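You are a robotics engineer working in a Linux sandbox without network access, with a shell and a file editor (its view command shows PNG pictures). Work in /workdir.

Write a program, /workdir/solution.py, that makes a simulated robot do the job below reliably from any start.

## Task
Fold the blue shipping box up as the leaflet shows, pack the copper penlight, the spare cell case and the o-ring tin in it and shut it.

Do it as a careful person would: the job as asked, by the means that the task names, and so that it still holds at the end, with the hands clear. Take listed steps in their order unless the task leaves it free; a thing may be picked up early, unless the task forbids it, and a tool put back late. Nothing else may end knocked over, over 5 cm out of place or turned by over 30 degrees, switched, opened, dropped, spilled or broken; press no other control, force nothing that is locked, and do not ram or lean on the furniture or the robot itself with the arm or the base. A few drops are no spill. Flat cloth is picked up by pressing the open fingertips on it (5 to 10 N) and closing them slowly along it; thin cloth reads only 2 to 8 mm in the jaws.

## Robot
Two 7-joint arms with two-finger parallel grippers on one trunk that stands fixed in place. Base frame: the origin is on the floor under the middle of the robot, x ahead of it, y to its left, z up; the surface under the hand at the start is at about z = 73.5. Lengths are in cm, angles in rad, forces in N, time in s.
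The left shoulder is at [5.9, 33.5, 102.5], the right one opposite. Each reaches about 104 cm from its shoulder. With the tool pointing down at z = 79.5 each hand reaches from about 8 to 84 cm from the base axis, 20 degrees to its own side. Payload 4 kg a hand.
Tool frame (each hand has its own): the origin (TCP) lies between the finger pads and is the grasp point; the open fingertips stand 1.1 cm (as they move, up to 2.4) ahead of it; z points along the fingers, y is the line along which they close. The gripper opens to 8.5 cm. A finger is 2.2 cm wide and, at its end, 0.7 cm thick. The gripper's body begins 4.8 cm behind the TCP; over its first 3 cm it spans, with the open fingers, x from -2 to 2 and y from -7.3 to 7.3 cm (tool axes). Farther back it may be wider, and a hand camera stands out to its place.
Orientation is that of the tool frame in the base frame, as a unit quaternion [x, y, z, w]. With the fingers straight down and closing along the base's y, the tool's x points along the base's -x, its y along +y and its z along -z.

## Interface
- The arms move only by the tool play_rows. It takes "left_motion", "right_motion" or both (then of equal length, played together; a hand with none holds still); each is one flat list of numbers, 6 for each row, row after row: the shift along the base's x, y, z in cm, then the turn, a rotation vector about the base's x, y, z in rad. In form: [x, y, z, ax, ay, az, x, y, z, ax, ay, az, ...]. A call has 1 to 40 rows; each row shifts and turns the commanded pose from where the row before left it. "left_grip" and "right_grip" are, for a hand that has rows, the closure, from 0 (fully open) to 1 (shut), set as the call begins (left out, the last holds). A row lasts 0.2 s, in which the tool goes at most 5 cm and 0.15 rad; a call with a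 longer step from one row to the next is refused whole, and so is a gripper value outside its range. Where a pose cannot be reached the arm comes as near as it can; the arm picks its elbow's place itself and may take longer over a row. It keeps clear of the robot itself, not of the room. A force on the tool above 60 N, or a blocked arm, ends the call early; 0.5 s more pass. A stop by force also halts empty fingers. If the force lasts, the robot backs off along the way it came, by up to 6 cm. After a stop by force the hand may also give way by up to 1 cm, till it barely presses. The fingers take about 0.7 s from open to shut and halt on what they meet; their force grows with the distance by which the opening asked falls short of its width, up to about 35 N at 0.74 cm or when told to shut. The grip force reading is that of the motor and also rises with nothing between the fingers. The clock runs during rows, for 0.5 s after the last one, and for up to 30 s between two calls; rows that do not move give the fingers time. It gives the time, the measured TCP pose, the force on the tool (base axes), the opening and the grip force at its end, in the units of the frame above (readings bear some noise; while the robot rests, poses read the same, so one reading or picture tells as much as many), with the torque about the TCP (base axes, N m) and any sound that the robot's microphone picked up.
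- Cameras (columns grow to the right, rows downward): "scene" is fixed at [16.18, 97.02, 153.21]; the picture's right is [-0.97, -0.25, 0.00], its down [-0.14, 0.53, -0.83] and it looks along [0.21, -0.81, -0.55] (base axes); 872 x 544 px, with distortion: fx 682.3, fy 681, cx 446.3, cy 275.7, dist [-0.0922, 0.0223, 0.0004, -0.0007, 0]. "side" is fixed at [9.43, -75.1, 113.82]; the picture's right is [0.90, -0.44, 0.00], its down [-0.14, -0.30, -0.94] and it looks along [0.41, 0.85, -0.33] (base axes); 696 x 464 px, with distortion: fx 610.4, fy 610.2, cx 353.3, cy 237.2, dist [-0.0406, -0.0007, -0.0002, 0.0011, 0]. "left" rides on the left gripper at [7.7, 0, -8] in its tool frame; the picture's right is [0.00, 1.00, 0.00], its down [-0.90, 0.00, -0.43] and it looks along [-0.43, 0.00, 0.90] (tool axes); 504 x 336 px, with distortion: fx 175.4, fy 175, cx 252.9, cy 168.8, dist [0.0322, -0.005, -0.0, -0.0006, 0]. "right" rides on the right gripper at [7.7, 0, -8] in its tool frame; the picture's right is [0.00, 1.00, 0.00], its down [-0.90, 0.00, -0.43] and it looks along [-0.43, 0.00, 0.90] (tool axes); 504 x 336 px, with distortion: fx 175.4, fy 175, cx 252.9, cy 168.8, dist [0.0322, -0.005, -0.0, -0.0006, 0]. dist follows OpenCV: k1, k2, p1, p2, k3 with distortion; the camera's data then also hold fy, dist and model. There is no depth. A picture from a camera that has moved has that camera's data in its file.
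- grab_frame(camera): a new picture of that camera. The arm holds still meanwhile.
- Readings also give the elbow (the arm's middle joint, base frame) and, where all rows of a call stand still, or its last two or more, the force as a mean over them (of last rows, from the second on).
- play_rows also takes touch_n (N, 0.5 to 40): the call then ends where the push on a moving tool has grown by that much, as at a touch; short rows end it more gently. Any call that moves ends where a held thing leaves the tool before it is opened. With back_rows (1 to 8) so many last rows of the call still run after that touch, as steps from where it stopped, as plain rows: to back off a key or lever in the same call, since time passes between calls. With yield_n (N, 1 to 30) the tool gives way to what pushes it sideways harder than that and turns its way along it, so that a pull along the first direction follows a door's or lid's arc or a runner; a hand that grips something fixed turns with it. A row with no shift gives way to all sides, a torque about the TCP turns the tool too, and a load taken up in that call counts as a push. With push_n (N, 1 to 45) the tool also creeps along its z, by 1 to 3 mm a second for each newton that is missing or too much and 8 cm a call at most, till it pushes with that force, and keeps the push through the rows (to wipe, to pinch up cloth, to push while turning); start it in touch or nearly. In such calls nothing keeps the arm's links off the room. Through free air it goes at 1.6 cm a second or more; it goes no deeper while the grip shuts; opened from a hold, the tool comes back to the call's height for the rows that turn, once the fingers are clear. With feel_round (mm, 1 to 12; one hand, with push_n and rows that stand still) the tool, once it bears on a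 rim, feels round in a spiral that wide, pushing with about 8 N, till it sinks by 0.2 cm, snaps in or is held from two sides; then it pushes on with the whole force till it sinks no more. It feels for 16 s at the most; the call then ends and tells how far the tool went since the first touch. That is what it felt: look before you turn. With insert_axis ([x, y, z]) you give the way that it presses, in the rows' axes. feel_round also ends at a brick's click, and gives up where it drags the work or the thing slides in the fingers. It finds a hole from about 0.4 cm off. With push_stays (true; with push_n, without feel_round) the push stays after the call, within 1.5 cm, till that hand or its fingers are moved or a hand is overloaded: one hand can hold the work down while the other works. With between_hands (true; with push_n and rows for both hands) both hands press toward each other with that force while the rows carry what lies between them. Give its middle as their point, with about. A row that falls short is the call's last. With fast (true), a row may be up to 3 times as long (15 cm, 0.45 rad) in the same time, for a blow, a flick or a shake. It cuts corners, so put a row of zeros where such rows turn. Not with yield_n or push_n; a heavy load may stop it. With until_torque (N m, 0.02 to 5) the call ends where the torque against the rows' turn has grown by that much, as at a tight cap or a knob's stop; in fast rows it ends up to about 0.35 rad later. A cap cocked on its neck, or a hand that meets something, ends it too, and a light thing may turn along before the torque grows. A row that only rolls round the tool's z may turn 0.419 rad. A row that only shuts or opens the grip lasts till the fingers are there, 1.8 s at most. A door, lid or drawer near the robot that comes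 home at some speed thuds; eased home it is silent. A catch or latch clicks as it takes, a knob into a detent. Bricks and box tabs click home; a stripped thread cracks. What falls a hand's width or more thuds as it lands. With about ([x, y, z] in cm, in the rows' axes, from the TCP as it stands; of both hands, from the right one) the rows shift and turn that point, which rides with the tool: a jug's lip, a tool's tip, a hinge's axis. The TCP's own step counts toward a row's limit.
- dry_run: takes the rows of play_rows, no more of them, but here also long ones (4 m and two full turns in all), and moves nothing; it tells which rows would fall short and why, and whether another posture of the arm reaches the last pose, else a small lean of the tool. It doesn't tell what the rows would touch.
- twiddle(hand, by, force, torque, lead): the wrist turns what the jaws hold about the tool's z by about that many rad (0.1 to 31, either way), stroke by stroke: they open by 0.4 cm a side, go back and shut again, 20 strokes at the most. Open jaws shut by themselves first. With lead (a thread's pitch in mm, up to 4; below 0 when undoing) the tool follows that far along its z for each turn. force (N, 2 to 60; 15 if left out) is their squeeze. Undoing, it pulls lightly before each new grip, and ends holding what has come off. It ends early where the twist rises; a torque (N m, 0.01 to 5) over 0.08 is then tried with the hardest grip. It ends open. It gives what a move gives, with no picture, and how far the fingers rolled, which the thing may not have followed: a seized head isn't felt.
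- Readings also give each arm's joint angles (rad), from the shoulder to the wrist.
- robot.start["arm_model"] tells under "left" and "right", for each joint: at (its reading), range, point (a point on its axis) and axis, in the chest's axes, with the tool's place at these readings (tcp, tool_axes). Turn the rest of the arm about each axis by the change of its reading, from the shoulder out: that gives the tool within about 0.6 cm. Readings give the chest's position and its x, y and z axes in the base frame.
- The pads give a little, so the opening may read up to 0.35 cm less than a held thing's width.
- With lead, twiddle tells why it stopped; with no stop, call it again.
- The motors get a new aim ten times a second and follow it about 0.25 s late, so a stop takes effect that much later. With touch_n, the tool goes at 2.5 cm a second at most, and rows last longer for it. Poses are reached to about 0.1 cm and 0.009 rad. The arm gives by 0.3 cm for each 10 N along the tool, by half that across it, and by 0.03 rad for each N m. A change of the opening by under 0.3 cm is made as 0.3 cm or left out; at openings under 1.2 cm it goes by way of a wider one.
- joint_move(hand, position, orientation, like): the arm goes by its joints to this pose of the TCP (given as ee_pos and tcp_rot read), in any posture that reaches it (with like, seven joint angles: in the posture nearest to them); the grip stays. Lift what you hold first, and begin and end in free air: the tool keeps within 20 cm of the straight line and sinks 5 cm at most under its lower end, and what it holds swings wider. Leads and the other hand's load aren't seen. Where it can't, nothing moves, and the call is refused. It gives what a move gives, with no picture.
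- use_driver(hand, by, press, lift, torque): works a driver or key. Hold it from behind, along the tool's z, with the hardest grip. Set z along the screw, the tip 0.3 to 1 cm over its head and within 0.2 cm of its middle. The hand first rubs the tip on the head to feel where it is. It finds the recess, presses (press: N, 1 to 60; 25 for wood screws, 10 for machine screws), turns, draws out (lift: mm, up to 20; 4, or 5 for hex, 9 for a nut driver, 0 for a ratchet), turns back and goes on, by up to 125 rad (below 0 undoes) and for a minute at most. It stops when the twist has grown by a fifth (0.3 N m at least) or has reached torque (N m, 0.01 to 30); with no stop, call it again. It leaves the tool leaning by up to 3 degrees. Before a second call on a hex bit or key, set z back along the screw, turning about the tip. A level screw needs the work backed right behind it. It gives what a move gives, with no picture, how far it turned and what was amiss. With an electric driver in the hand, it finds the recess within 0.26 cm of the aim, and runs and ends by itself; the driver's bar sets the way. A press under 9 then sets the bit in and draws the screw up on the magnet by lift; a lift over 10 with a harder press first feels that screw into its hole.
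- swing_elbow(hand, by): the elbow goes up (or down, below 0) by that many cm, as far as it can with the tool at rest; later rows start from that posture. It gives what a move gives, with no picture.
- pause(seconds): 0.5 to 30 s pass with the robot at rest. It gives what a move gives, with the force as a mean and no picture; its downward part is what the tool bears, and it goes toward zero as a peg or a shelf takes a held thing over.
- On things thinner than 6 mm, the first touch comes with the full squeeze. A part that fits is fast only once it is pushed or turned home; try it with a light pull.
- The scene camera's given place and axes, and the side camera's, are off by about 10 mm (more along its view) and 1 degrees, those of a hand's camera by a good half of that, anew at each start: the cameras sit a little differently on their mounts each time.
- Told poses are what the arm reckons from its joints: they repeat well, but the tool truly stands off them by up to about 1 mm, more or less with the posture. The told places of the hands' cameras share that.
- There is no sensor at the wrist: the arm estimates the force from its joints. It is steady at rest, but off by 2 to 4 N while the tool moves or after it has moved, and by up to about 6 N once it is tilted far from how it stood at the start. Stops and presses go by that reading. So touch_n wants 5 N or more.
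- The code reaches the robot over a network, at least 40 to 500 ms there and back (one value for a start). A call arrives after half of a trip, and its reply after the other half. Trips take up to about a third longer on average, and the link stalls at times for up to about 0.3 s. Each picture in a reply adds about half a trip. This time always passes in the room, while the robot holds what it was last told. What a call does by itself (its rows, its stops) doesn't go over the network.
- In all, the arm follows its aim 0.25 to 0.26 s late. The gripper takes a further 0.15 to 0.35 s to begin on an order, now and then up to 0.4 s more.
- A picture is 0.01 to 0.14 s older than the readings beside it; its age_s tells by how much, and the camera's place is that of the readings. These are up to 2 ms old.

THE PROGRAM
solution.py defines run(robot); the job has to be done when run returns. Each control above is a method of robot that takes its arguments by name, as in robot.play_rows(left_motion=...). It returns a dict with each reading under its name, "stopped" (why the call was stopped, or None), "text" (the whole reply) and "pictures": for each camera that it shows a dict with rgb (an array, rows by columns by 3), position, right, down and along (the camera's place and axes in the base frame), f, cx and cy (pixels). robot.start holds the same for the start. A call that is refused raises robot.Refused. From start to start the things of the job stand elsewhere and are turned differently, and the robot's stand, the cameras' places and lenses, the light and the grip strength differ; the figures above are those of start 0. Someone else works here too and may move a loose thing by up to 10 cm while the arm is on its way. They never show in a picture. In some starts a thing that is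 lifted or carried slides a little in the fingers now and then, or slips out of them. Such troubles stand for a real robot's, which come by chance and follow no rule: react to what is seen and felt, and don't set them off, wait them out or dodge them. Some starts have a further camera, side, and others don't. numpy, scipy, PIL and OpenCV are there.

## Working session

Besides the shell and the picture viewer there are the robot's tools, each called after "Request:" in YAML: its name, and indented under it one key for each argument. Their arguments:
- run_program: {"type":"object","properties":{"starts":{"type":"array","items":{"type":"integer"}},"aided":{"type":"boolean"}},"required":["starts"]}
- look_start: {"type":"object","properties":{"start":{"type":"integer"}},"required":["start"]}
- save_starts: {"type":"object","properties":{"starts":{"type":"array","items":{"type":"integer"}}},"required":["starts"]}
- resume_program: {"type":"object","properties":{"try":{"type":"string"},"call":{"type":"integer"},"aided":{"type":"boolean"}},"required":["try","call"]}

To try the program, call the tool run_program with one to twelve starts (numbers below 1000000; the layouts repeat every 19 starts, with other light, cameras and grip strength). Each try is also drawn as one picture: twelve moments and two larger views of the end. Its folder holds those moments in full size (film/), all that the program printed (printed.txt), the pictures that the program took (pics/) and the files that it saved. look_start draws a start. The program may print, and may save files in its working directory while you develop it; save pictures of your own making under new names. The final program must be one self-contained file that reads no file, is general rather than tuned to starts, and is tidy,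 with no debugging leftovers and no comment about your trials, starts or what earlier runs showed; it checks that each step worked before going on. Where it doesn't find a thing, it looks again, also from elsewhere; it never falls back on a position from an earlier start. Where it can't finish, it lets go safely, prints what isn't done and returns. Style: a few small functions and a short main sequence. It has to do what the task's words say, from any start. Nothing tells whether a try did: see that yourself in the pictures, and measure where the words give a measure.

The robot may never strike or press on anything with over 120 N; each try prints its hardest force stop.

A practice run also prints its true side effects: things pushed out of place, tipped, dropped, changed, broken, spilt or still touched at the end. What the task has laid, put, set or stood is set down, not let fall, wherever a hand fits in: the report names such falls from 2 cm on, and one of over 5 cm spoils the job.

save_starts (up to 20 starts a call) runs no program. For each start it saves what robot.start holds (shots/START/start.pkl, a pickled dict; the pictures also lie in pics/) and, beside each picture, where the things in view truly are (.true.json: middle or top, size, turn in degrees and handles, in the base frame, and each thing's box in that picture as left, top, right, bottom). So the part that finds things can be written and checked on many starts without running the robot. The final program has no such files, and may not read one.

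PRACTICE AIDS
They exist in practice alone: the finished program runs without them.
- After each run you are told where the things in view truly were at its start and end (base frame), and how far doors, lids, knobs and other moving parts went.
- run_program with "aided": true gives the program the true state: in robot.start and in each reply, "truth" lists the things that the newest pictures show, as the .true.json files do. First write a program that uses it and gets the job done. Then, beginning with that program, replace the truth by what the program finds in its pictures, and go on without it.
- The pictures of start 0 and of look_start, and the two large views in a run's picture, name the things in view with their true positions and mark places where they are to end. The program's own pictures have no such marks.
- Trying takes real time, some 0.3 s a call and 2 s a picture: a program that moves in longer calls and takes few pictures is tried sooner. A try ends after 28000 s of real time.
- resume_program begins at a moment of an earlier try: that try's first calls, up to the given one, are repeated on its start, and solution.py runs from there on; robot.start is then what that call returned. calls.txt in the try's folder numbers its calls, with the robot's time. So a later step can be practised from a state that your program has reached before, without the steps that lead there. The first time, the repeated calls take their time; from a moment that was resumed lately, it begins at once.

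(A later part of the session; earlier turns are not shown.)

View /tmp/m.png

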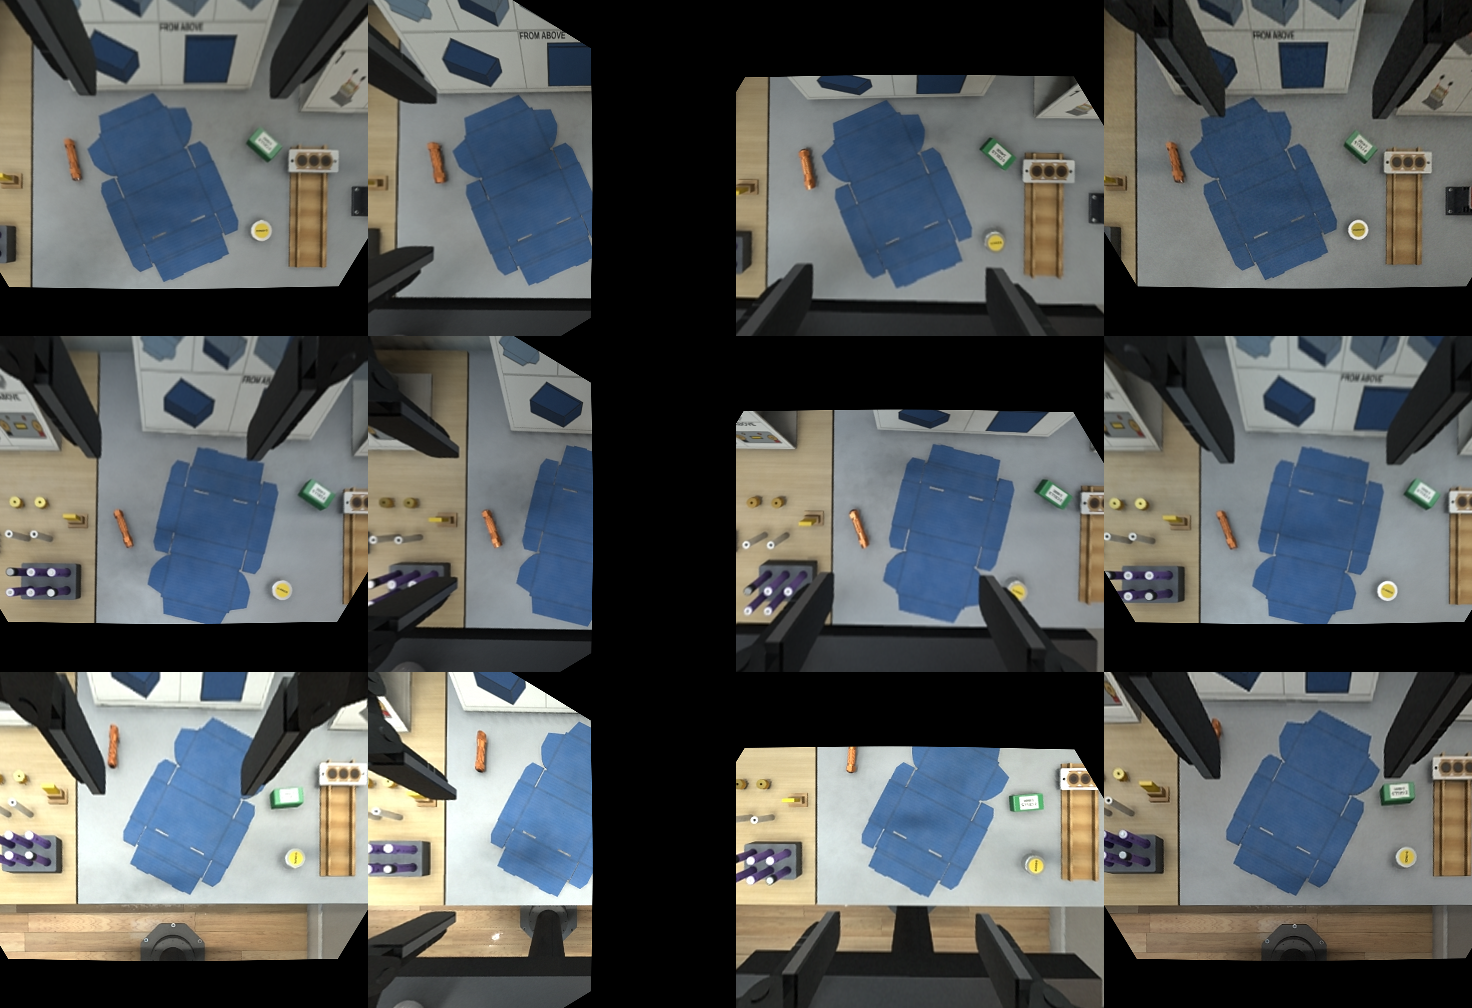

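```bash
cd /workdir && ls && cat rig.py
```

```text
crop.py
e1.py
e2.py
geo.py
last.sh
m.py
mont.py
pics
rig.py
runs
s1.py
shots
showtruth.py
solution.py
start0
t_ortho.py
vis.py
xlib.py
import numpy as np
import cv2
from scipy.spatial.transform import Rotation as Rot
np.set_printoptions(precision=2,suppress=True,linewidth=200)
TABLE=73.5
FRONT,BACK='front','back'
def log(*a):
    with open('log.txt','a') as f: print(*a,file=f)
def fmt(v,n=2): return ','.join(f'{x:.{n}f}' for x in v)
def cos(d): return np.cos(np.radians(d))
def sin(d): return np.sin(np.radians(d))
def tip(w): return np.sqrt(5.75**2-(w/2-.57)**2)-3.3
def P(x,y,z,cam,lx=0,ly=0,ox=0,oy=0):
    """fingertip point; cam azimuth; lean; offset of reference point along the work axes (before lean)"""
    return np.array([x,y,z,cam,lx,ly,ox,oy],float)
SH={'left side':'LS','right side':'RS','left front ear':'LFE','right front ear':'RFE','left back ear':'LBE','right back ear':'RBE','front wall':'FW','wall top':'TOP','inner wall':'IW','back wall':'BW','lid':'LID','lid flap':'FLAP','left lid wing':'LW','right lid wing':'RW'}
class Rig:
    def __init__(s,robot,origin=(45,-5),heading=90):
        s.r=robot; s.o=st=robot.start; s.n=0; s.shown={}; s.T={}; s.upd(st)
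        s.m=1 if sin(heading)>0 else -1
        s.hand={FRONT:'right',BACK:'left'} if s.m>0 else {FRONT:'left',BACK:'right'}
        s.w={k:st[h+'_width'] for k,h in s.hand.items()}
        s.aim={k:s.measured(k) for k in s.hand}; s.par={}
        s.frame(origin,heading)
    def upd(s,o):
        s.fresh={t['name'].replace('blue shipping box','').strip() or 'box':t for t in o.get('truth',[])}
        s.T.update(s.fresh)
    def measured(s,k):
        h=s.hand[k]; return np.array(s.o[h+'_ee_pos']),Rot.from_quat(s.o[h+'_tcp_rot'])
    def frame(s,origin=None,heading=None):
        if origin is None: b=s.T['box']; origin,heading=b['centre'][:2],b['yaw']+90; log('frame',origin,heading)
        s.c=np.array([*origin[:2],TABLE]); s.heading=heading
        s.A=np.array([[cos(heading),-s.m*sin(heading),0],[sin(heading),s.m*cos(heading),0],[0,0,1]])
        for k in s.hand: s.par[k]=s.params(k)
    def params(s,k):
        p,R=s.aim[k]; up=s.A.T@R.apply([0,0,-1]); a=np.degrees(np.arccos(min(1,up[2])))
        l=up[:2]/max(1e-9,np.hypot(*up[:2]))*a
        c=Rot.from_rotvec([l[1],-l[0],0],degrees=True).apply(s.A.T@R.apply([1,0,0]))
        mid=(235 if k==BACK else -55)+(90-s.m*s.heading+180)%360-180
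        cam=(np.degrees(np.arctan2(c[1],c[0]))-mid+180)%360-180+mid
        return P(*s.A.T@(p+R.apply([0,0,tip(s.w[k])])-s.c),cam,*l)
    def world(s,k,q):
        lean=s.A@Rot.from_rotvec([-q[5],q[4],0],degrees=True).as_matrix()
        x,z=lean@[cos(q[3]),sin(q[3]),0],-lean[:,2]
        return s.c+s.A@q[:3]+lean@[-q[6],-q[7],tip(s.w[k])],Rot.from_matrix(np.c_[x,np.cross(z,x),z])
    def where(s,k):
        p,R=s.measured(k); q=s.par[k]; pw,Rw=s.world(k,q)
        local=Rw.inv().apply(s.c+s.A@q[:3]-pw); local[2]=tip(s.o[s.hand[k]+'_width'])
        return s.A.T@(p+R.apply(local)-s.c)
    def force(s,k): return s.A.T@s.o[s.hand[k]+'_wrist_force']
    def rows(s,k,start,path,v):
        out=[]
        for goal in path:
            for n in range(max(1,int(np.ceil(np.linalg.norm((goal-start)[:3])/v))),200):
                Q=[start+(goal-start)*j/n for j in range(n+1)]; W=[s.world(k,q) for q in Q]
                D=[(np.linalg.norm(b[0]-a[0]),(b[1]*a[1].inv()).magnitude()) for a,b in zip(W,W[1:])]
                if all(d<3.4 and (t<.13 or d<1e-6 and t<.4) for d,t in D): break
            out+=Q[1:]; start=goal
        return out
    def move(s,k,path=None,w=None,v=3.4,wait=0,sync=False,tag=None,**kw):
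        h=s.hand[k]
        path=[s.par[k]] if path is None else path if isinstance(path,list) else [path]
        if w is not None: s.w[k]=w; kw[h+'_grip']=float(np.clip(1-w/8.5,0,1))
        Q=s.rows(k,s.par[k],path,v); Q+=[Q[-1]]*wait
        if (s.world(k,Q[0])[1]*s.aim[k][1].inv()).magnitude()>.145: Q.insert(0,s.par[k])
        while Q:
            W=[s.aim[k]]+[s.world(k,q) for q in Q[:40]]
            rows=[np.r_[b[0]-a[0],(b[1]*a[1].inv()).as_rotvec()] for a,b in zip(W,W[1:])]
            s.o=o=s.r.play_rows(**{h+'_motion':np.ravel(rows).tolist()},**kw); s.n+=1; s.upd(o)
            for key in o:
                if not key.startswith(('left_','right_','chest','left joints','right joints','stopped in','stops so')) and key not in('text','time','truth','pictures') and o[key]: log('  !!',key,o[key])
            if o['stopped'] and 'left the tool' in o['stopped']:
                i=int(o['stopped'].split('row ')[1].split()[0]) if 'row ' in o['stopped'] else len(rows)
                s.aim[k]=s.measured(k); Q=Q[max(0,i-2):]; continue
            if o['stopped'] or any('out of reach' in key for key in o):
                s.aim[k]=s.measured(k); s.par[k]=s.params(k); s.say(k,tag); raise RuntimeError('stop')
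            s.aim[k]=W[-1]; s.par[k]=Q[len(rows)-1]; Q=Q[40:]
        if sync: s.aim[k]=s.measured(k)
        if tag is not None: s.say(k,tag)
        return o
    def say(s,k,tag):
        other=FRONT if k==BACK else BACK
        log(f'[{s.n}] {s.o["time"]:.0f}s',tag,f"{k[0]}:{fmt(s.where(k))} F {fmt(s.force(k),0)} w{s.o[s.hand[k]+'_width']:.1f} oth {fmt(s.force(other),0)}",s.angles(s.fresh))
    def angles(s,F):
        b=F.get('box'); t=''
        if b:
            d=s.A.T@(np.array(b['centre'])-s.c)-[0,0,.15]; dy=s.m*((b['yaw']+90-s.heading+180)%360-180)
            if np.abs(d).max()>.12 or abs(dy)>.6 or b['tilt']: t=f"box {fmt(d[:2],1)} {dy:.0f}"+(f" tilt{b['tilt']}" if b['tilt'] else '')
        out=[]
        if t!=s.shown.get('box',''): out.append(t or 'box home'); s.shown['box']=t
        for k,v in SH.items():
            if k in F and abs(F[k]['now']-s.shown.get(k,0))>1.4: out.append(f"{v}={F[k]['now']:.0f}"); s.shown[k]=F[k]['now']
        return '| '+' '.join(out)
    def look(s,*cams,tag=''):
        F={}
        for c in cams: s.upd(s.r.grab_frame(camera=s.hand.get(c,c))); F.update(s.fresh); s.n+=1
        log(f'[{s.n}]  look',tag,s.angles(F))
    def pause(s,t): s.o=s.r.pause(seconds=t); s.upd(s.o); s.n+=1; log(f'[{s.n}]  pause',t,s.angles(s.fresh))
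```

```bash
cd /workdir && cat s1.py && cat xlib.py && cat e2.py && cat m.py
```

```text
def sidehand(s): return (BACK,FRONT) if s>0 else (FRONT,BACK)
def press(g,k,x,y,cam,lx,ly,depth=1.4,z=.3,hi=9):
    H=lambda h:P(x,y,h,cam,lx,ly,1.1*cos(cam),1.1*sin(cam))
    g.move(k,[H(hi),H(z+1.2)],w=0,wait=1,sync=True); g.move(k,H(z-depth),v=.7,tag='press')
def rise(g,k,z=9):
    q=g.par[k].copy(); q[2]=z; g.move(k,q)
def fold(g,k,hinge,d,length,cam,amax,T=3,hi=9):
    """flat panel from hinge point along unit d"""
    hinge=np.array(hinge,float); d=np.array(d,float)
    L=lambda u,z:P(*(hinge+u*d),z,cam,0,0,*(-1.1*d))
    g.move(k,[L(length+1,hi),L(length+.9,.6)],w=0,wait=1,sync=True); g.move(k,[L(length+.8,-.15),L(length-.85,-.15)],v=.5,tag='edge')
    r=length-.9
    g.move(k,[L(r*cos(a),r*sin(a)) for a in range(10,61,10)],v=1,tag='lifted')
    A=lambda a,r=length-1.15:L(r*cos(a)+.15*sin(a),.2+r*sin(a)-.15*cos(a))
    g.move(k,[A(a) for a in np.linspace(75,amax,7)],v=1.2,tag='over'); g.look(k)
    g.pause(T)
    g.move(k,[A(a) for a in np.linspace(amax-20,60,5)]+[L(length-1,length),L(length-1,hi)],v=1.5,tag='rel')
def wing(g,s,amax=165):
    k,h=sidehand(s)
    g.move(k,P(17.8,s*14,9,s*90))
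    press(g,h,17,-s*2,-s*90,0,-s*20)
    fold(g,k,(17.8,s*8.68),(0,s),4.1,s*90,amax)
    rise(g,h)
def flap(g,amax=150):
    g.move(BACK,[P(28,0,9,90),P(28,0,9,360)])
    g.move(FRONT,[P(10,0,10,-90),P(10,0,10,-180)])
    press(g,FRONT,14,0,-180,-20,0)
    fold(g,BACK,(22.27,0),(1,0),4.03,360,amax)
    rise(g,FRONT)
def steady(g,depth=1.1):
    H=lambda z:P(-5.6,0,z,-180,-25,0,1.1)
    g.move(FRONT,[H(11),H(6.6)],w=0,wait=1,sync=True); g.move(FRONT,H(5.4-depth),v=.6,tag='steady')
def backwall(g):
    steady(g)
    L=lambda u,z,l=0:P(u,0,z,360,l,0,-1.1)
    g.move(BACK,[L(25,9),L(24.5,.6)],w=0,wait=1,sync=True); g.move(BACK,[L(23.3,-0.1),L(21.4,-.1)],v=.5,tag='edge')
    g.move(BACK,[L(10.95+10.4*cos(a),10.4*sin(a)) for a in (5,12,20,30,40)],v=1.2,tag='lifted')
    A=lambda a,r,l=0:L(10.95+r*cos(a),r*sin(a),l)
    g.move(BACK,[A(50,10.6),A(60,10.7)],v=1.2,tag='lifted')
    g.move(BACK,[A(50,11.5),A(30,13),A(15,11,45)],v=2,tag='released')
    g.move(BACK,[A(a,8.8,45) for a in (18,30,45,55,66)],v=1.2,tag='again')
    g.move(BACK,A(62,2,45),v=1.2,tag='under'); g.look(FRONT)
    for a,r,l in ((30,4.9,45),(45,4.5,45),(60,4.2,40),(75,4,35),(92,3.8,30)):
        g.move(BACK,L(6.3+r*cos(a),r*sin(a),l),v=.8,tag=f'bw {a}')
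    g.look(BACK); g.pause(3)
    g.move(BACK,[L(12,3,45),L(20,6,45)],v=1.5,tag='rel'); g.look(BACK)
def LP(b,l,r=9.8):
    t=b+l
    return P(6.15+4.8*cos(b)+r*cos(t)+.15*sin(t),0,.15+4.8*sin(b)+r*sin(t)-.15*cos(t),360,np.interp(t,[60,110,150],[35,20,20]),0,-1.1)
def tuck(g):
    F=lambda u,z:P(u,0,z,-180,-30,0,1.1)
    g.move(FRONT,[F(-5.8,5.9),F(-7.5,6.3),F(-7.3,8.2)],v=.8,tag='round')
    g.move(FRONT,[F(-6,7.9),F(-4.4,7.3)],v=.6,tag='push')
    g.move(BACK,LP(87,73),v=.6,tag='lid')
    g.move(FRONT,[F(-4.9,6.3)],v=.6,tag='push')
    g.move(BACK,LP(88,80),v=.6,tag='lid'); g.look('scene')
    g.move(FRONT,[F(-9,7)],v=1,tag='away')
    for l in (85,90,93,96,99): g.move(BACK,LP(90,l),v=.5,tag='lid')
    g.look('scene'); g.pause(2)
    rise(g,BACK,8); g.pause(2); rise(g,BACK,16); g.look('scene',BACK); g.pause(5)
import numpy as np, json
from scipy.spatial.transform import Rotation as Rot
np.set_printoptions(precision=2,suppress=True,linewidth=200)
DOWN = Rot.from_quat([0,1,0,0])
TABLE=73.5
rad=np.radians
def log(*a):
    with open('log.txt','a') as f: print(*a,file=f)
def fmt(v,n=2): return ','.join(f'{x:.{n}f}' for x in v)
def tip(w): return 1.1+np.sqrt(5.75**2-(3.7-(8.54-w)/2)**2)-4.4
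def rz(d): return Rot.from_rotvec([0,0,rad(d)])
def cos(d): return np.cos(rad(d))
def sin(d): return np.sin(rad(d))
def P(x,y,z,yaw=0,lx=0,ly=0,ox=0,oy=0): return np.array([x,y,z,yaw,lx,ly,ox,oy],float)
SH={'left side':'LS','right side':'RS','left front ear':'LFE','right front ear':'RFE','left back ear':'LBE','right back ear':'RBE','front wall':'FW','wall top':'TOP','inner wall':'IW','back wall':'BW','lid':'LID','lid flap':'FLAP','left lid wing':'LW','right lid wing':'RW'}
class X:
    def __init__(s,robot,box=None):
        s.r=robot; s.o=st=robot.start; s.n=0; s.shown={}
        s.w={h:st[h+'_width'] for h in ('left','right')}
        s.T={}; s.upd(st); s.pose={}; s.par={}
        for h in s.w: s.pose[h]=(np.array(st[h+'_ee_pos']),Rot.from_quat(st[h+'_tcp_rot']))
        if 'box' not in s.T and box is None: s.look('left','right')
        s.frame(box)
    def upd(s,o):
        s.fresh={t['name'].replace('blue shipping box','').strip() or 'box':t for t in o.get('truth',[])}
        s.T.update(s.fresh)
    def frame(s,box=None):
        if box is None: b=s.T['box']; box=(b['centre'][0],b['centre'][1],b['yaw']+90)
        s.c=np.array([box[0],box[1],TABLE]); s.R=rz(box[2]); s.yaw=box[2]
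        for h in s.w: s.par[h]=s.params(h)
    def params(s,h):
        p,Rw=s.pose[h]; R=s.R.inv()*Rw*DOWN.inv(); up=R.apply([0,0,1]); a=np.degrees(np.arccos(min(1,up[2])))
        l=up[:2]/max(1e-9,np.hypot(*up[:2]))*a
        yaw=np.degrees((Rot.from_rotvec(rad([-l[1],l[0],0])).inv()*R).as_rotvec()[2])
        yaw=(yaw+s.yaw+35)%360-35-s.yaw if h=='left' else (yaw+s.yaw-35)%360-325-s.yaw
        return P(*s.R.inv().apply(p+Rw.apply([0,0,tip(s.w[h])])-s.c),yaw,*l)
    def world(s,h,q):
        Rw=s.R*Rot.from_rotvec(rad([-q[5],q[4],0]))*rz(q[3])*DOWN
        return s.c+s.R.apply(q[:3])-Rw.apply([q[6],q[7],tip(s.w[h])]),Rw
    def where(s,h):
        R=Rot.from_quat(s.o[h+'_tcp_rot'])
        return s.R.inv().apply(np.array(s.o[h+'_ee_pos'])+R.apply([*s.par[h][6:],tip(s.o[h+'_width'])])-s.c)
    def force(s,h): return s.R.inv().apply(s.o[h+'_wrist_force'])
    def move(s,left=None,right=None,v=3.0,lw=None,rw=None,hold=0,tag=None,sync=False,**kw):
        Q={h:(p if isinstance(p,list) else [p]) for h,p in (('left',left),('right',right)) if p is not None}
        for h,w in (('left',lw),('right',rw)):
            if w is not None:
                s.w[h]=w; kw[h+'_grip']=float(np.clip(1-w/8.5,0,1)); Q.setdefault(h,[s.par[h]])
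        n=max(len(p) for p in Q.values()); rows={h:[] for h in Q}
        for i in range(n):
            G={h:p[min(i,len(p)-1)] for h,p in Q.items()}
            for k in range(1,200):
                W={h:[s.pose[h]]+[s.world(h,s.par[h]+(G[h]-s.par[h])*j/k) for j in range(1,k+1)] for h in G}
                D={h:[np.r_[b[0]-a[0],(b[1]*a[1].inv()).as_rotvec()] for a,b in zip(w,w[1:])] for h,w in W.items()}
                if all(np.linalg.norm(d[:3])<4.8 and np.linalg.norm(d[3:])<.145 for h in D for d in D[h]) and all(np.linalg.norm((G[h]-s.par[h])[:3])/k<=v for h in G): break
            for h in G: rows[h]+=D[h]; s.pose[h]=W[h][-1]; s.par[h]=G[h]
        for h in Q: rows[h]+=[np.zeros(6)]*hold
        N=len(next(iter(rows.values())))
        for a in range(0,N,40):
            s.o=o=s.r.play_rows(**{h+'_motion':[float(x) for x in np.ravel(rows[h][a:a+40])] for h in Q},**kw); s.n+=1
            s.upd(o); short=False
            for k in o:
                if not k.startswith(('left_','right_','chest','left joints','right joints')) and k not in('text','time','truth','pictures') and o[k]: log('  !!',k,o[k]); short|='out of reach' in k
            if o['stopped'] or short or 'push_n' in kw:
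                for h in Q: s.pose[h]=(np.array(o[h+'_ee_pos']),Rot.from_quat(o[h+'_tcp_rot'])); s.par[h]=s.params(h)
                break
        if sync:
            for h in Q: s.pose[h]=(np.array(o[h+'_ee_pos']),Rot.from_quat(o[h+'_tcp_rot']))
        if tag is not None: log(f'[{s.n}]',tag,*[f"{h[0]}:{fmt(s.where(h))} F {fmt(s.force(h),0)} w{o[h+'_width']:.1f}" for h in Q],s.angles(s.fresh))
        return o
    def angles(s,F):
        b=F.get('box'); t=''
        if b:
            d=s.R.inv().apply(np.array(b['centre'])-s.c)-[0,0,.1]; dy=(b['yaw']+90-s.yaw+180)%360-180
            if np.abs(d).max()>.12 or abs(dy)>.6 or b['tilt']: t=f"box {fmt(d,1)} {dy:.0f} tilt{b['tilt']} "
        out=[]
        if t!=s.shown.get('box',''): out.append(t or 'box home'); s.shown['box']=t
        for k,v in SH.items():
            if k in F and abs(F[k]['now']-s.shown.get(k,0))>.9: out.append(f"{v}={F[k]['now']:.0f}"); s.shown[k]=F[k]['now']
        return '| '+' '.join(out)
    def look(s,*cams,tag=''):
        F={}
        for c in cams: s.upd(s.r.grab_frame(camera=c)); F.update(s.fresh); s.n+=1
        log(f'[{s.n}]  look',tag,s.angles(F),'  (unseen:',*[v for k,v in SH.items() if k not in s.fresh],')')
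    def pause(s,t): s.o=s.r.pause(seconds=t); s.upd(s.o); s.n+=1; log(f'[{s.n}]  pause',t,s.angles(s.fresh))
HAND={1:'left',-1:'right'}
def mv(x,s,p,w=None,**kw):
    if w is not None: kw['lw' if s>0 else 'rw']=w
    return x.move(**{HAND[s]:p},**kw)
def hold(x,s):
    H=lambda z:P(0,s*3,z,s*270,0,s*20,1.1)
    mv(x,s,[H(8),H(1.5)],w=0,hold=1,sync=True); mv(x,s,H(-1.0),v=.6,tag='hold')
def unhold(x,s):
    mv(x,s,[P(0,s*3,8,s*270,0,s*20),P(0,s*16,8,s*270)])
def side(x,s,T=5):
    L=lambda y,z:P(0,s*y,z,s*270,0,0,-1.1)
    mv(x,s,[L(15,8),L(14.8,.6)],w=0,hold=1,sync=True); mv(x,s,[L(14.7,-0.15),L(13.1,-.15)],v=.5,tag='edge')
    mv(x,s,[L(9.15+3.9*cos(a),3.9*sin(a)) for a in range(10,61,10)],v=1,tag='lifted')
    A=lambda a,r=3.6:L(9.15+r*cos(a)+.15*sin(a),.2+r*sin(a)-.15*cos(a))
    mv(x,s,[A(a) for a in range(75,136,15)],v=1.2,tag='over')
    x.pause(T)
    mv(x,s,[A(a) for a in (120,100,80,60)]+[L(13,4),L(13,8)],v=1.5,tag='rel')
def ear(x,s,e,w=2.8,deep=2.6):
    E=lambda u,v,z=1.5,l=35,w=0:P(e*(5.83+u),s*(9.5-v),z,s*180,0,s*l,0,s*(w/2+.7))
    mv(x,s,[E(5.4,-3.5,8,0),E(5.4,-3)],w=0)
    mv(x,s,[E(5.4,1.0)],v=1.2,tag='ear a')
    mv(x,s,[E(4.5,3.0)],v=1.2,tag='ear a')
    mv(x,s,[E(2.4,4.2,2,10)],v=1.2,tag='ear a')
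    mv(x,s,[E(2.4,4.2,2.2,10,4.5)],w=4.5,hold=3,tag='open')
    mv(x,s,[E(-1.5,4.2,2.8,10,4.5)],v=1.2,tag='ear b')
    mv(x,s,[E(-deep,w-.1,2.8,10,w)],w=w,v=.6,hold=3,tag='ear b'); x.look(HAND[s])
    mv(x,s,[E(2.8,2.5,3,10,w),E(2.8,2.5,8,0,w)],v=1.5,tag='ear c')
def front(x):
    H=lambda z:P(4.3,-1,z,-270,15,-15,1.1)
    mv(x,-1,[H(8),H(1.8)],w=0,hold=1,sync=True); mv(x,-1,H(-1.3),v=.6,tag='hold'); x.look('right')
    L=lambda u,z:P(-u,1,z,180,0,0,1.1)
    mv(x,1,[L(17.3,8),L(17.2,.6)],w=0,hold=1,sync=True); mv(x,1,[L(17.1,-.15),L(15.45,-.15)],v=.5,tag='edge')
    for A in ((7,15),(22,30),(40,50),(60,70),(80,89)): mv(x,1,[L(6.15+r*cos(a),r*sin(a)) for a in A for r in [np.interp(a,[0,25],[9.3,8.9])]],v=1,tag=f'b{A}')
    mv(x,1,[L(9,10.5),L(17,8)],tag='rel')
def roll(x):
    F=lambda u,z,w,lx=0,o=.7:P(u,2,z,270,lx,10,0,w/2+o)
    mv(x,1,[F(-15,5,4.5,-25)],w=4.5,hold=1,sync=True)
    for u,z,lx,o in ((-12.3,5.5,-25,.7),(-9.3,7.7,-30,.7),(-6.6,8.3,-35,.7),(-4.9,7.8,-35,.7),(-3.6,6.4,-35,0),(-2.9,5.1,-35,0),(-2.4,3.4,-25,0)):
        mv(x,1,F(u,z,4.5,lx,o),v=.8,tag='roll')
        if z in (6.4,3.4): x.look('left')
    for w,u,z,lx in ((3,-3.5,2.2,-15),(2,-4.4,1.6,-5)):
        mv(x,1,F(u,z,w,lx,0),w=w,v=.5,hold=1,tag=f'pinch {w}')
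    x.look('left')
    G=P(-5.8,2,1.4,270,0,10)
    mv(x,1,G,w=1.2,v=.5,hold=3,tag=f'pinch')
    mv(x,1,G,w=0.5,v=.5,hold=3,tag=f'pinch')
    mv(x,1,G,w=0,v=.5,hold=3,tag=f'pinch')
    mv(x,1,P(-5.8,2,1.8,270,0,10),w=4,hold=3,tag='open')
    x.look('left','right')
def crease(x,amax=140,T=5):
    H=lambda z:P(-7.7,0,z,-180,28,0,1.1)
    mv(x,-1,[P(0,-3,9,-270,0,-20),P(-3,-1,10,-180,20,0),P(-4,0,4,-180,28,0,1.1),H(1.8)],w=0,hold=1,sync=True); mv(x,-1,H(-1.0),v=.6,tag='hold'); x.look('right')
    L=lambda u,z,l=0:P(-u,0,z,0,-l,0,-1.1)
    mv(x,1,[P(-18,14,10,180),L(19,8),L(17.2,.6)],w=0,hold=1,sync=True); mv(x,1,[L(17.1,-.15),L(15.45,-.15)],v=.5,tag='edge'); x.look('left')
    mv(x,1,[L(10.95+4.45*cos(a),4.45*sin(a)) for a in range(10,61,10)],v=1,tag='lifted')
    A=lambda a,r=4.1:L(10.95+r*cos(a)+.15*sin(a),.2+r*sin(a)-.15*cos(a),np.interp(a,[60,120],[0,20]))
    mv(x,1,[A(a) for a in (75,90,105,120)],v=1.2,tag='over')
    mv(x,1,[A(a) for a in (130,amax)],v=1.2,tag='over')
    x.pause(T); x.look('scene','left')
    mv(x,1,[A(a) for a in (120,100,80,60)]+[L(16,4)],v=1.5,tag='rel')
def front2(x,amax=85):
    H=lambda z:P(4.3,-1,z,-270,15,-15,1.1)
    mv(x,-1,[P(-7.7,0,1.5,-180,28,0,1.1),P(-3,0,5,-180,28,0,1.1),P(0,0,9,-180,20,0),H(9),H(1.8)],w=0,hold=1,sync=True); mv(x,-1,H(-1.3),v=.6,tag='hold')
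    L=lambda u,z,l=0:P(-u,0,z,0,-l,0,-1.1)
    mv(x,1,[L(14,.6)],w=0,hold=1,sync=True); mv(x,1,[L(12,.2),L(11.7,-.1),L(10.3,-.1)],v=.5,tag='edge'); x.look('left')
    for A in ((10,20,30),(40,50,60)): mv(x,1,[L(6.15+4.1*cos(a),4.1*sin(a)) for a in A],v=1,tag='lifted')
    A=lambda a,r=3.6:L(6.15+r*cos(a)+.15*sin(a),.2+r*sin(a)-.15*cos(a))
    mv(x,1,A(75),v=1,tag='up'); mv(x,1,A(amax),v=1,tag='up'); x.look('left','right')
def roll2(x):
    F=lambda u,z,w,lx=0,o=.3:P(u,1,z,270,lx,10,0,w/2+o)
    mv(x,1,[P(-12,0,4,0,0,0,-1.1),P(-14,4,12,0),P(-14,4,12,270),F(-9,8,4.5,-30)],w=4.5,hold=1,sync=True,tag='above')
    for u,z,lx in ((-6.6,7.2,-30),(-4.3,6.4,-30),(-3.3,5.3,-30),(-3.0,4.3,-30),(-3.1,3.2,-25)):
        mv(x,1,F(u,z,4.5,lx),v=.8,tag='roll')
        if z in (5.3,3.2): x.look('left')
    for w,u,z,lx in ((3,-3.5,2.4,-15),(2,-4.4,1.6,-5)):
        mv(x,1,F(u,z,w,lx,0),w=w,v=.5,hold=1,tag=f'pinch {w}')
    x.look('left')
    G=P(-5.8,1,1.4,270,0,10)
    mv(x,1,G,w=1.2,v=.5,hold=3,tag=f'pinch')
    mv(x,1,G,w=0,v=.5,hold=3,tag=f'pinch')
    mv(x,1,P(-5.8,1,1.8,270,0,10),w=4,hold=3,tag='open')
    x.look('left','right')
def roll3(x,L=-42):
    O=lambda u,z,w,lx=L:P(u,1,z,270,lx,10,0,-w/2)
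    mv(x,1,[P(-12,0,4,0,0,0,-1.1),P(-14,4,12,0),P(-14,4,12,270),O(-14,3,1.5),O(-12.0,2,1.5)],w=1.5,hold=1,sync=True,tag='above')
    for A in ((36,50,60),(70,80),(86,)):
        mv(x,1,[O(-6.15-5*cos(a)-np.interp(a,[36,80],[1.0,0]),.15+5*sin(a)-1.1,1.5) for a in A],v=.8,tag=f'raise {A}')
    x.look('left')
    for w in (3,4.4):
        mv(x,1,O(-6.9,3.8,w),w=w,v=.3,hold=2,tag=f'open {w}')
    mv(x,1,O(-6.5,3.8,w),v=.3,tag='in'); x.look('left')
    for z,lx in ((2.8,-40),(2.0,-37),(1.5,-30),(1.5,-20)):
        mv(x,1,O(-6.4,z,w,lx),v=.5,tag='roll')
        if lx in (-37,-20): x.look('left')
    for w,z,lx in ((3.2,1.3,-12),(2,1.3,-5)):
        mv(x,1,O(-6.4,z,w,lx),w=w,v=.5,hold=2,tag=f'pinch {w}')
    x.look('left')
    G=P(-5.8,1,1.4,270,0,10)
    mv(x,1,G,w=1.2,v=.5,hold=3,tag=f'pinch')
    mv(x,1,G,w=0,v=.5,hold=3,tag=f'pinch')
    mv(x,1,P(-5.8,1,1.8,270,0,10),w=4,hold=3,tag='open')
    x.look('left','right')
def wing(x,s,amax=140,T=3):
    H=lambda z:P(17,-s*2,z,-s*270,0,-s*20,1.1)
    mv(x,-s,[H(9),H(1.5)],w=0,hold=1,sync=True); mv(x,-s,H(-1.0),v=.6,tag='hold')
    L=lambda y,z:P(17.8,s*y,z,s*270,0,0,-1.1)
    mv(x,s,[L(14,9),L(13.7,.6)],w=0,hold=1,sync=True); mv(x,s,[L(13.6,-0.15),L(11.9,-.15)],v=.5,tag='edge'); x.look(HAND[s])
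    mv(x,s,[L(8.68+3.2*cos(a),3.2*sin(a)) for a in range(10,61,10)],v=1,tag='lifted')
    A=lambda a,r=3.0:L(8.68+r*cos(a)+.15*sin(a),.2+r*sin(a)-.15*cos(a))
    mv(x,s,[A(a) for a in np.linspace(75,amax,6)],v=1.2,tag='over')
    x.pause(T)
    mv(x,s,[A(a) for a in (120,100,80,60)]+[L(12,4),L(12,9)],v=1.5,tag='rel')
    mv(x,-s,[H(9),P(17,-s*14,9,-s*270)])
def flap(x,amax=150,T=3):
    H=lambda z:P(15,-1,z,-270,-10,-20,1.1)
    mv(x,-1,[H(9),H(1.5)],w=0,hold=1,sync=True); mv(x,-1,H(-1.0),v=.6,tag='hold')
    L=lambda u,z:P(u,1,z,180,0,0,-1.1)
    mv(x,1,[L(27.5,9),L(27.2,.6)],w=0,hold=1,sync=True); mv(x,1,[L(27.1,-0.15),L(25.4,-.15)],v=.5,tag='edge'); x.look('left')
    mv(x,1,[L(22.27+3.15*cos(a),3.15*sin(a)) for a in range(10,61,10)],v=1,tag='lifted')
    A=lambda a,r=3.0:L(22.27+r*cos(a)+.15*sin(a),.2+r*sin(a)-.15*cos(a))
    mv(x,1,[A(a) for a in np.linspace(75,amax,6)],v=1.2,tag='over')
    x.pause(T)
    mv(x,1,[A(a) for a in (120,100,80,60)]+[L(26,4)],v=1.5,tag='rel')
    mv(x,-1,H(9))
def lid(x):
    G=lambda z:P(-5.8,-1,z,-270,0,-15)
    mv(x,-1,[P(10,-1,10,-270,0,-15),G(10)],w=3.5,hold=1,sync=True); mv(x,-1,G(2.2)); mv(x,-1,G(2.2),w=0,hold=4); mv(x,-1,G(1.8),v=.4,tag='hold')
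    L=lambda u,z,l=0:P(u,0,z,180,l,0,-1.1)
    mv(x,1,[L(25,.6)],w=0,hold=1,sync=True); mv(x,1,[L(23,-0.1),L(21.2,-.1)],v=.5,tag='edge')
    for A in ((5,10,20,30),(40,50,60),(70,80,88)): mv(x,1,[L(6.15+15.1*cos(a),15.1*sin(a)) for a in A],v=1.2,tag='lifted')
    x.look('scene')
    A=lambda a,r=10:L(6.15-r*sin(a)+.15*cos(a),4.95+r*cos(a)+.15*sin(a),np.interp(a,[0,45],[5,10]))
    for a in (15,30,45): mv(x,1,A(a),v=1.2,tag=f'over {a}')
    x.look('right','scene')
def lid2(x):
    L=lambda u,z,l=0:P(u,0,z,180,l,0,-1.1)
    mv(x,1,[L(25,14),L(23,.6)],w=0,hold=1,sync=True)
    for A in ((14,20,30),(40,50,60),(70,80,90,100)): mv(x,1,[L(6.15+16*cos(a),16*sin(a)-np.interp(a,[14,70],[3.4,1.2])) for a in A],v=1.2,tag='lifted')
    x.look('scene')
    A=lambda a,r=10:L(6.15-r*sin(a)+.15*cos(a),4.95+r*cos(a)+.15*sin(a),0)
    for a in (30,45): mv(x,1,A(a),v=1.2,tag=f'over {a}')
    x.look('right','scene')
    mv(x,1,A(55),v=1.2,tag=f'over 55')
    x.look('right')
def LP(b,l,r=9.8):
    t=b+l
    return P(6.15+4.8*cos(b)+r*cos(t)+.15*sin(t),0,.15+4.8*sin(b)+r*sin(t)-.15*cos(t),180,np.interp(t,[60,110,150],[35,10,0]),0,-1.1)
def run(robot):
    g=Rig(robot,(46,-2),90)
    g.move(FRONT,P(-33,0,26,90))
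    for k,s,cams in ((BACK,1,(90,180,270)),(FRONT,-1,(90,0,-90))):
        for (x,y,z),c in zip(((s*3,6,30),(s*8,0,23),(s*3,-7,30)),cams):
            g.move(k,P(x,y,z,c),wait=1,tag='view'); g.look(k)
        g.move(k,P(s*33,0,26,c))
```

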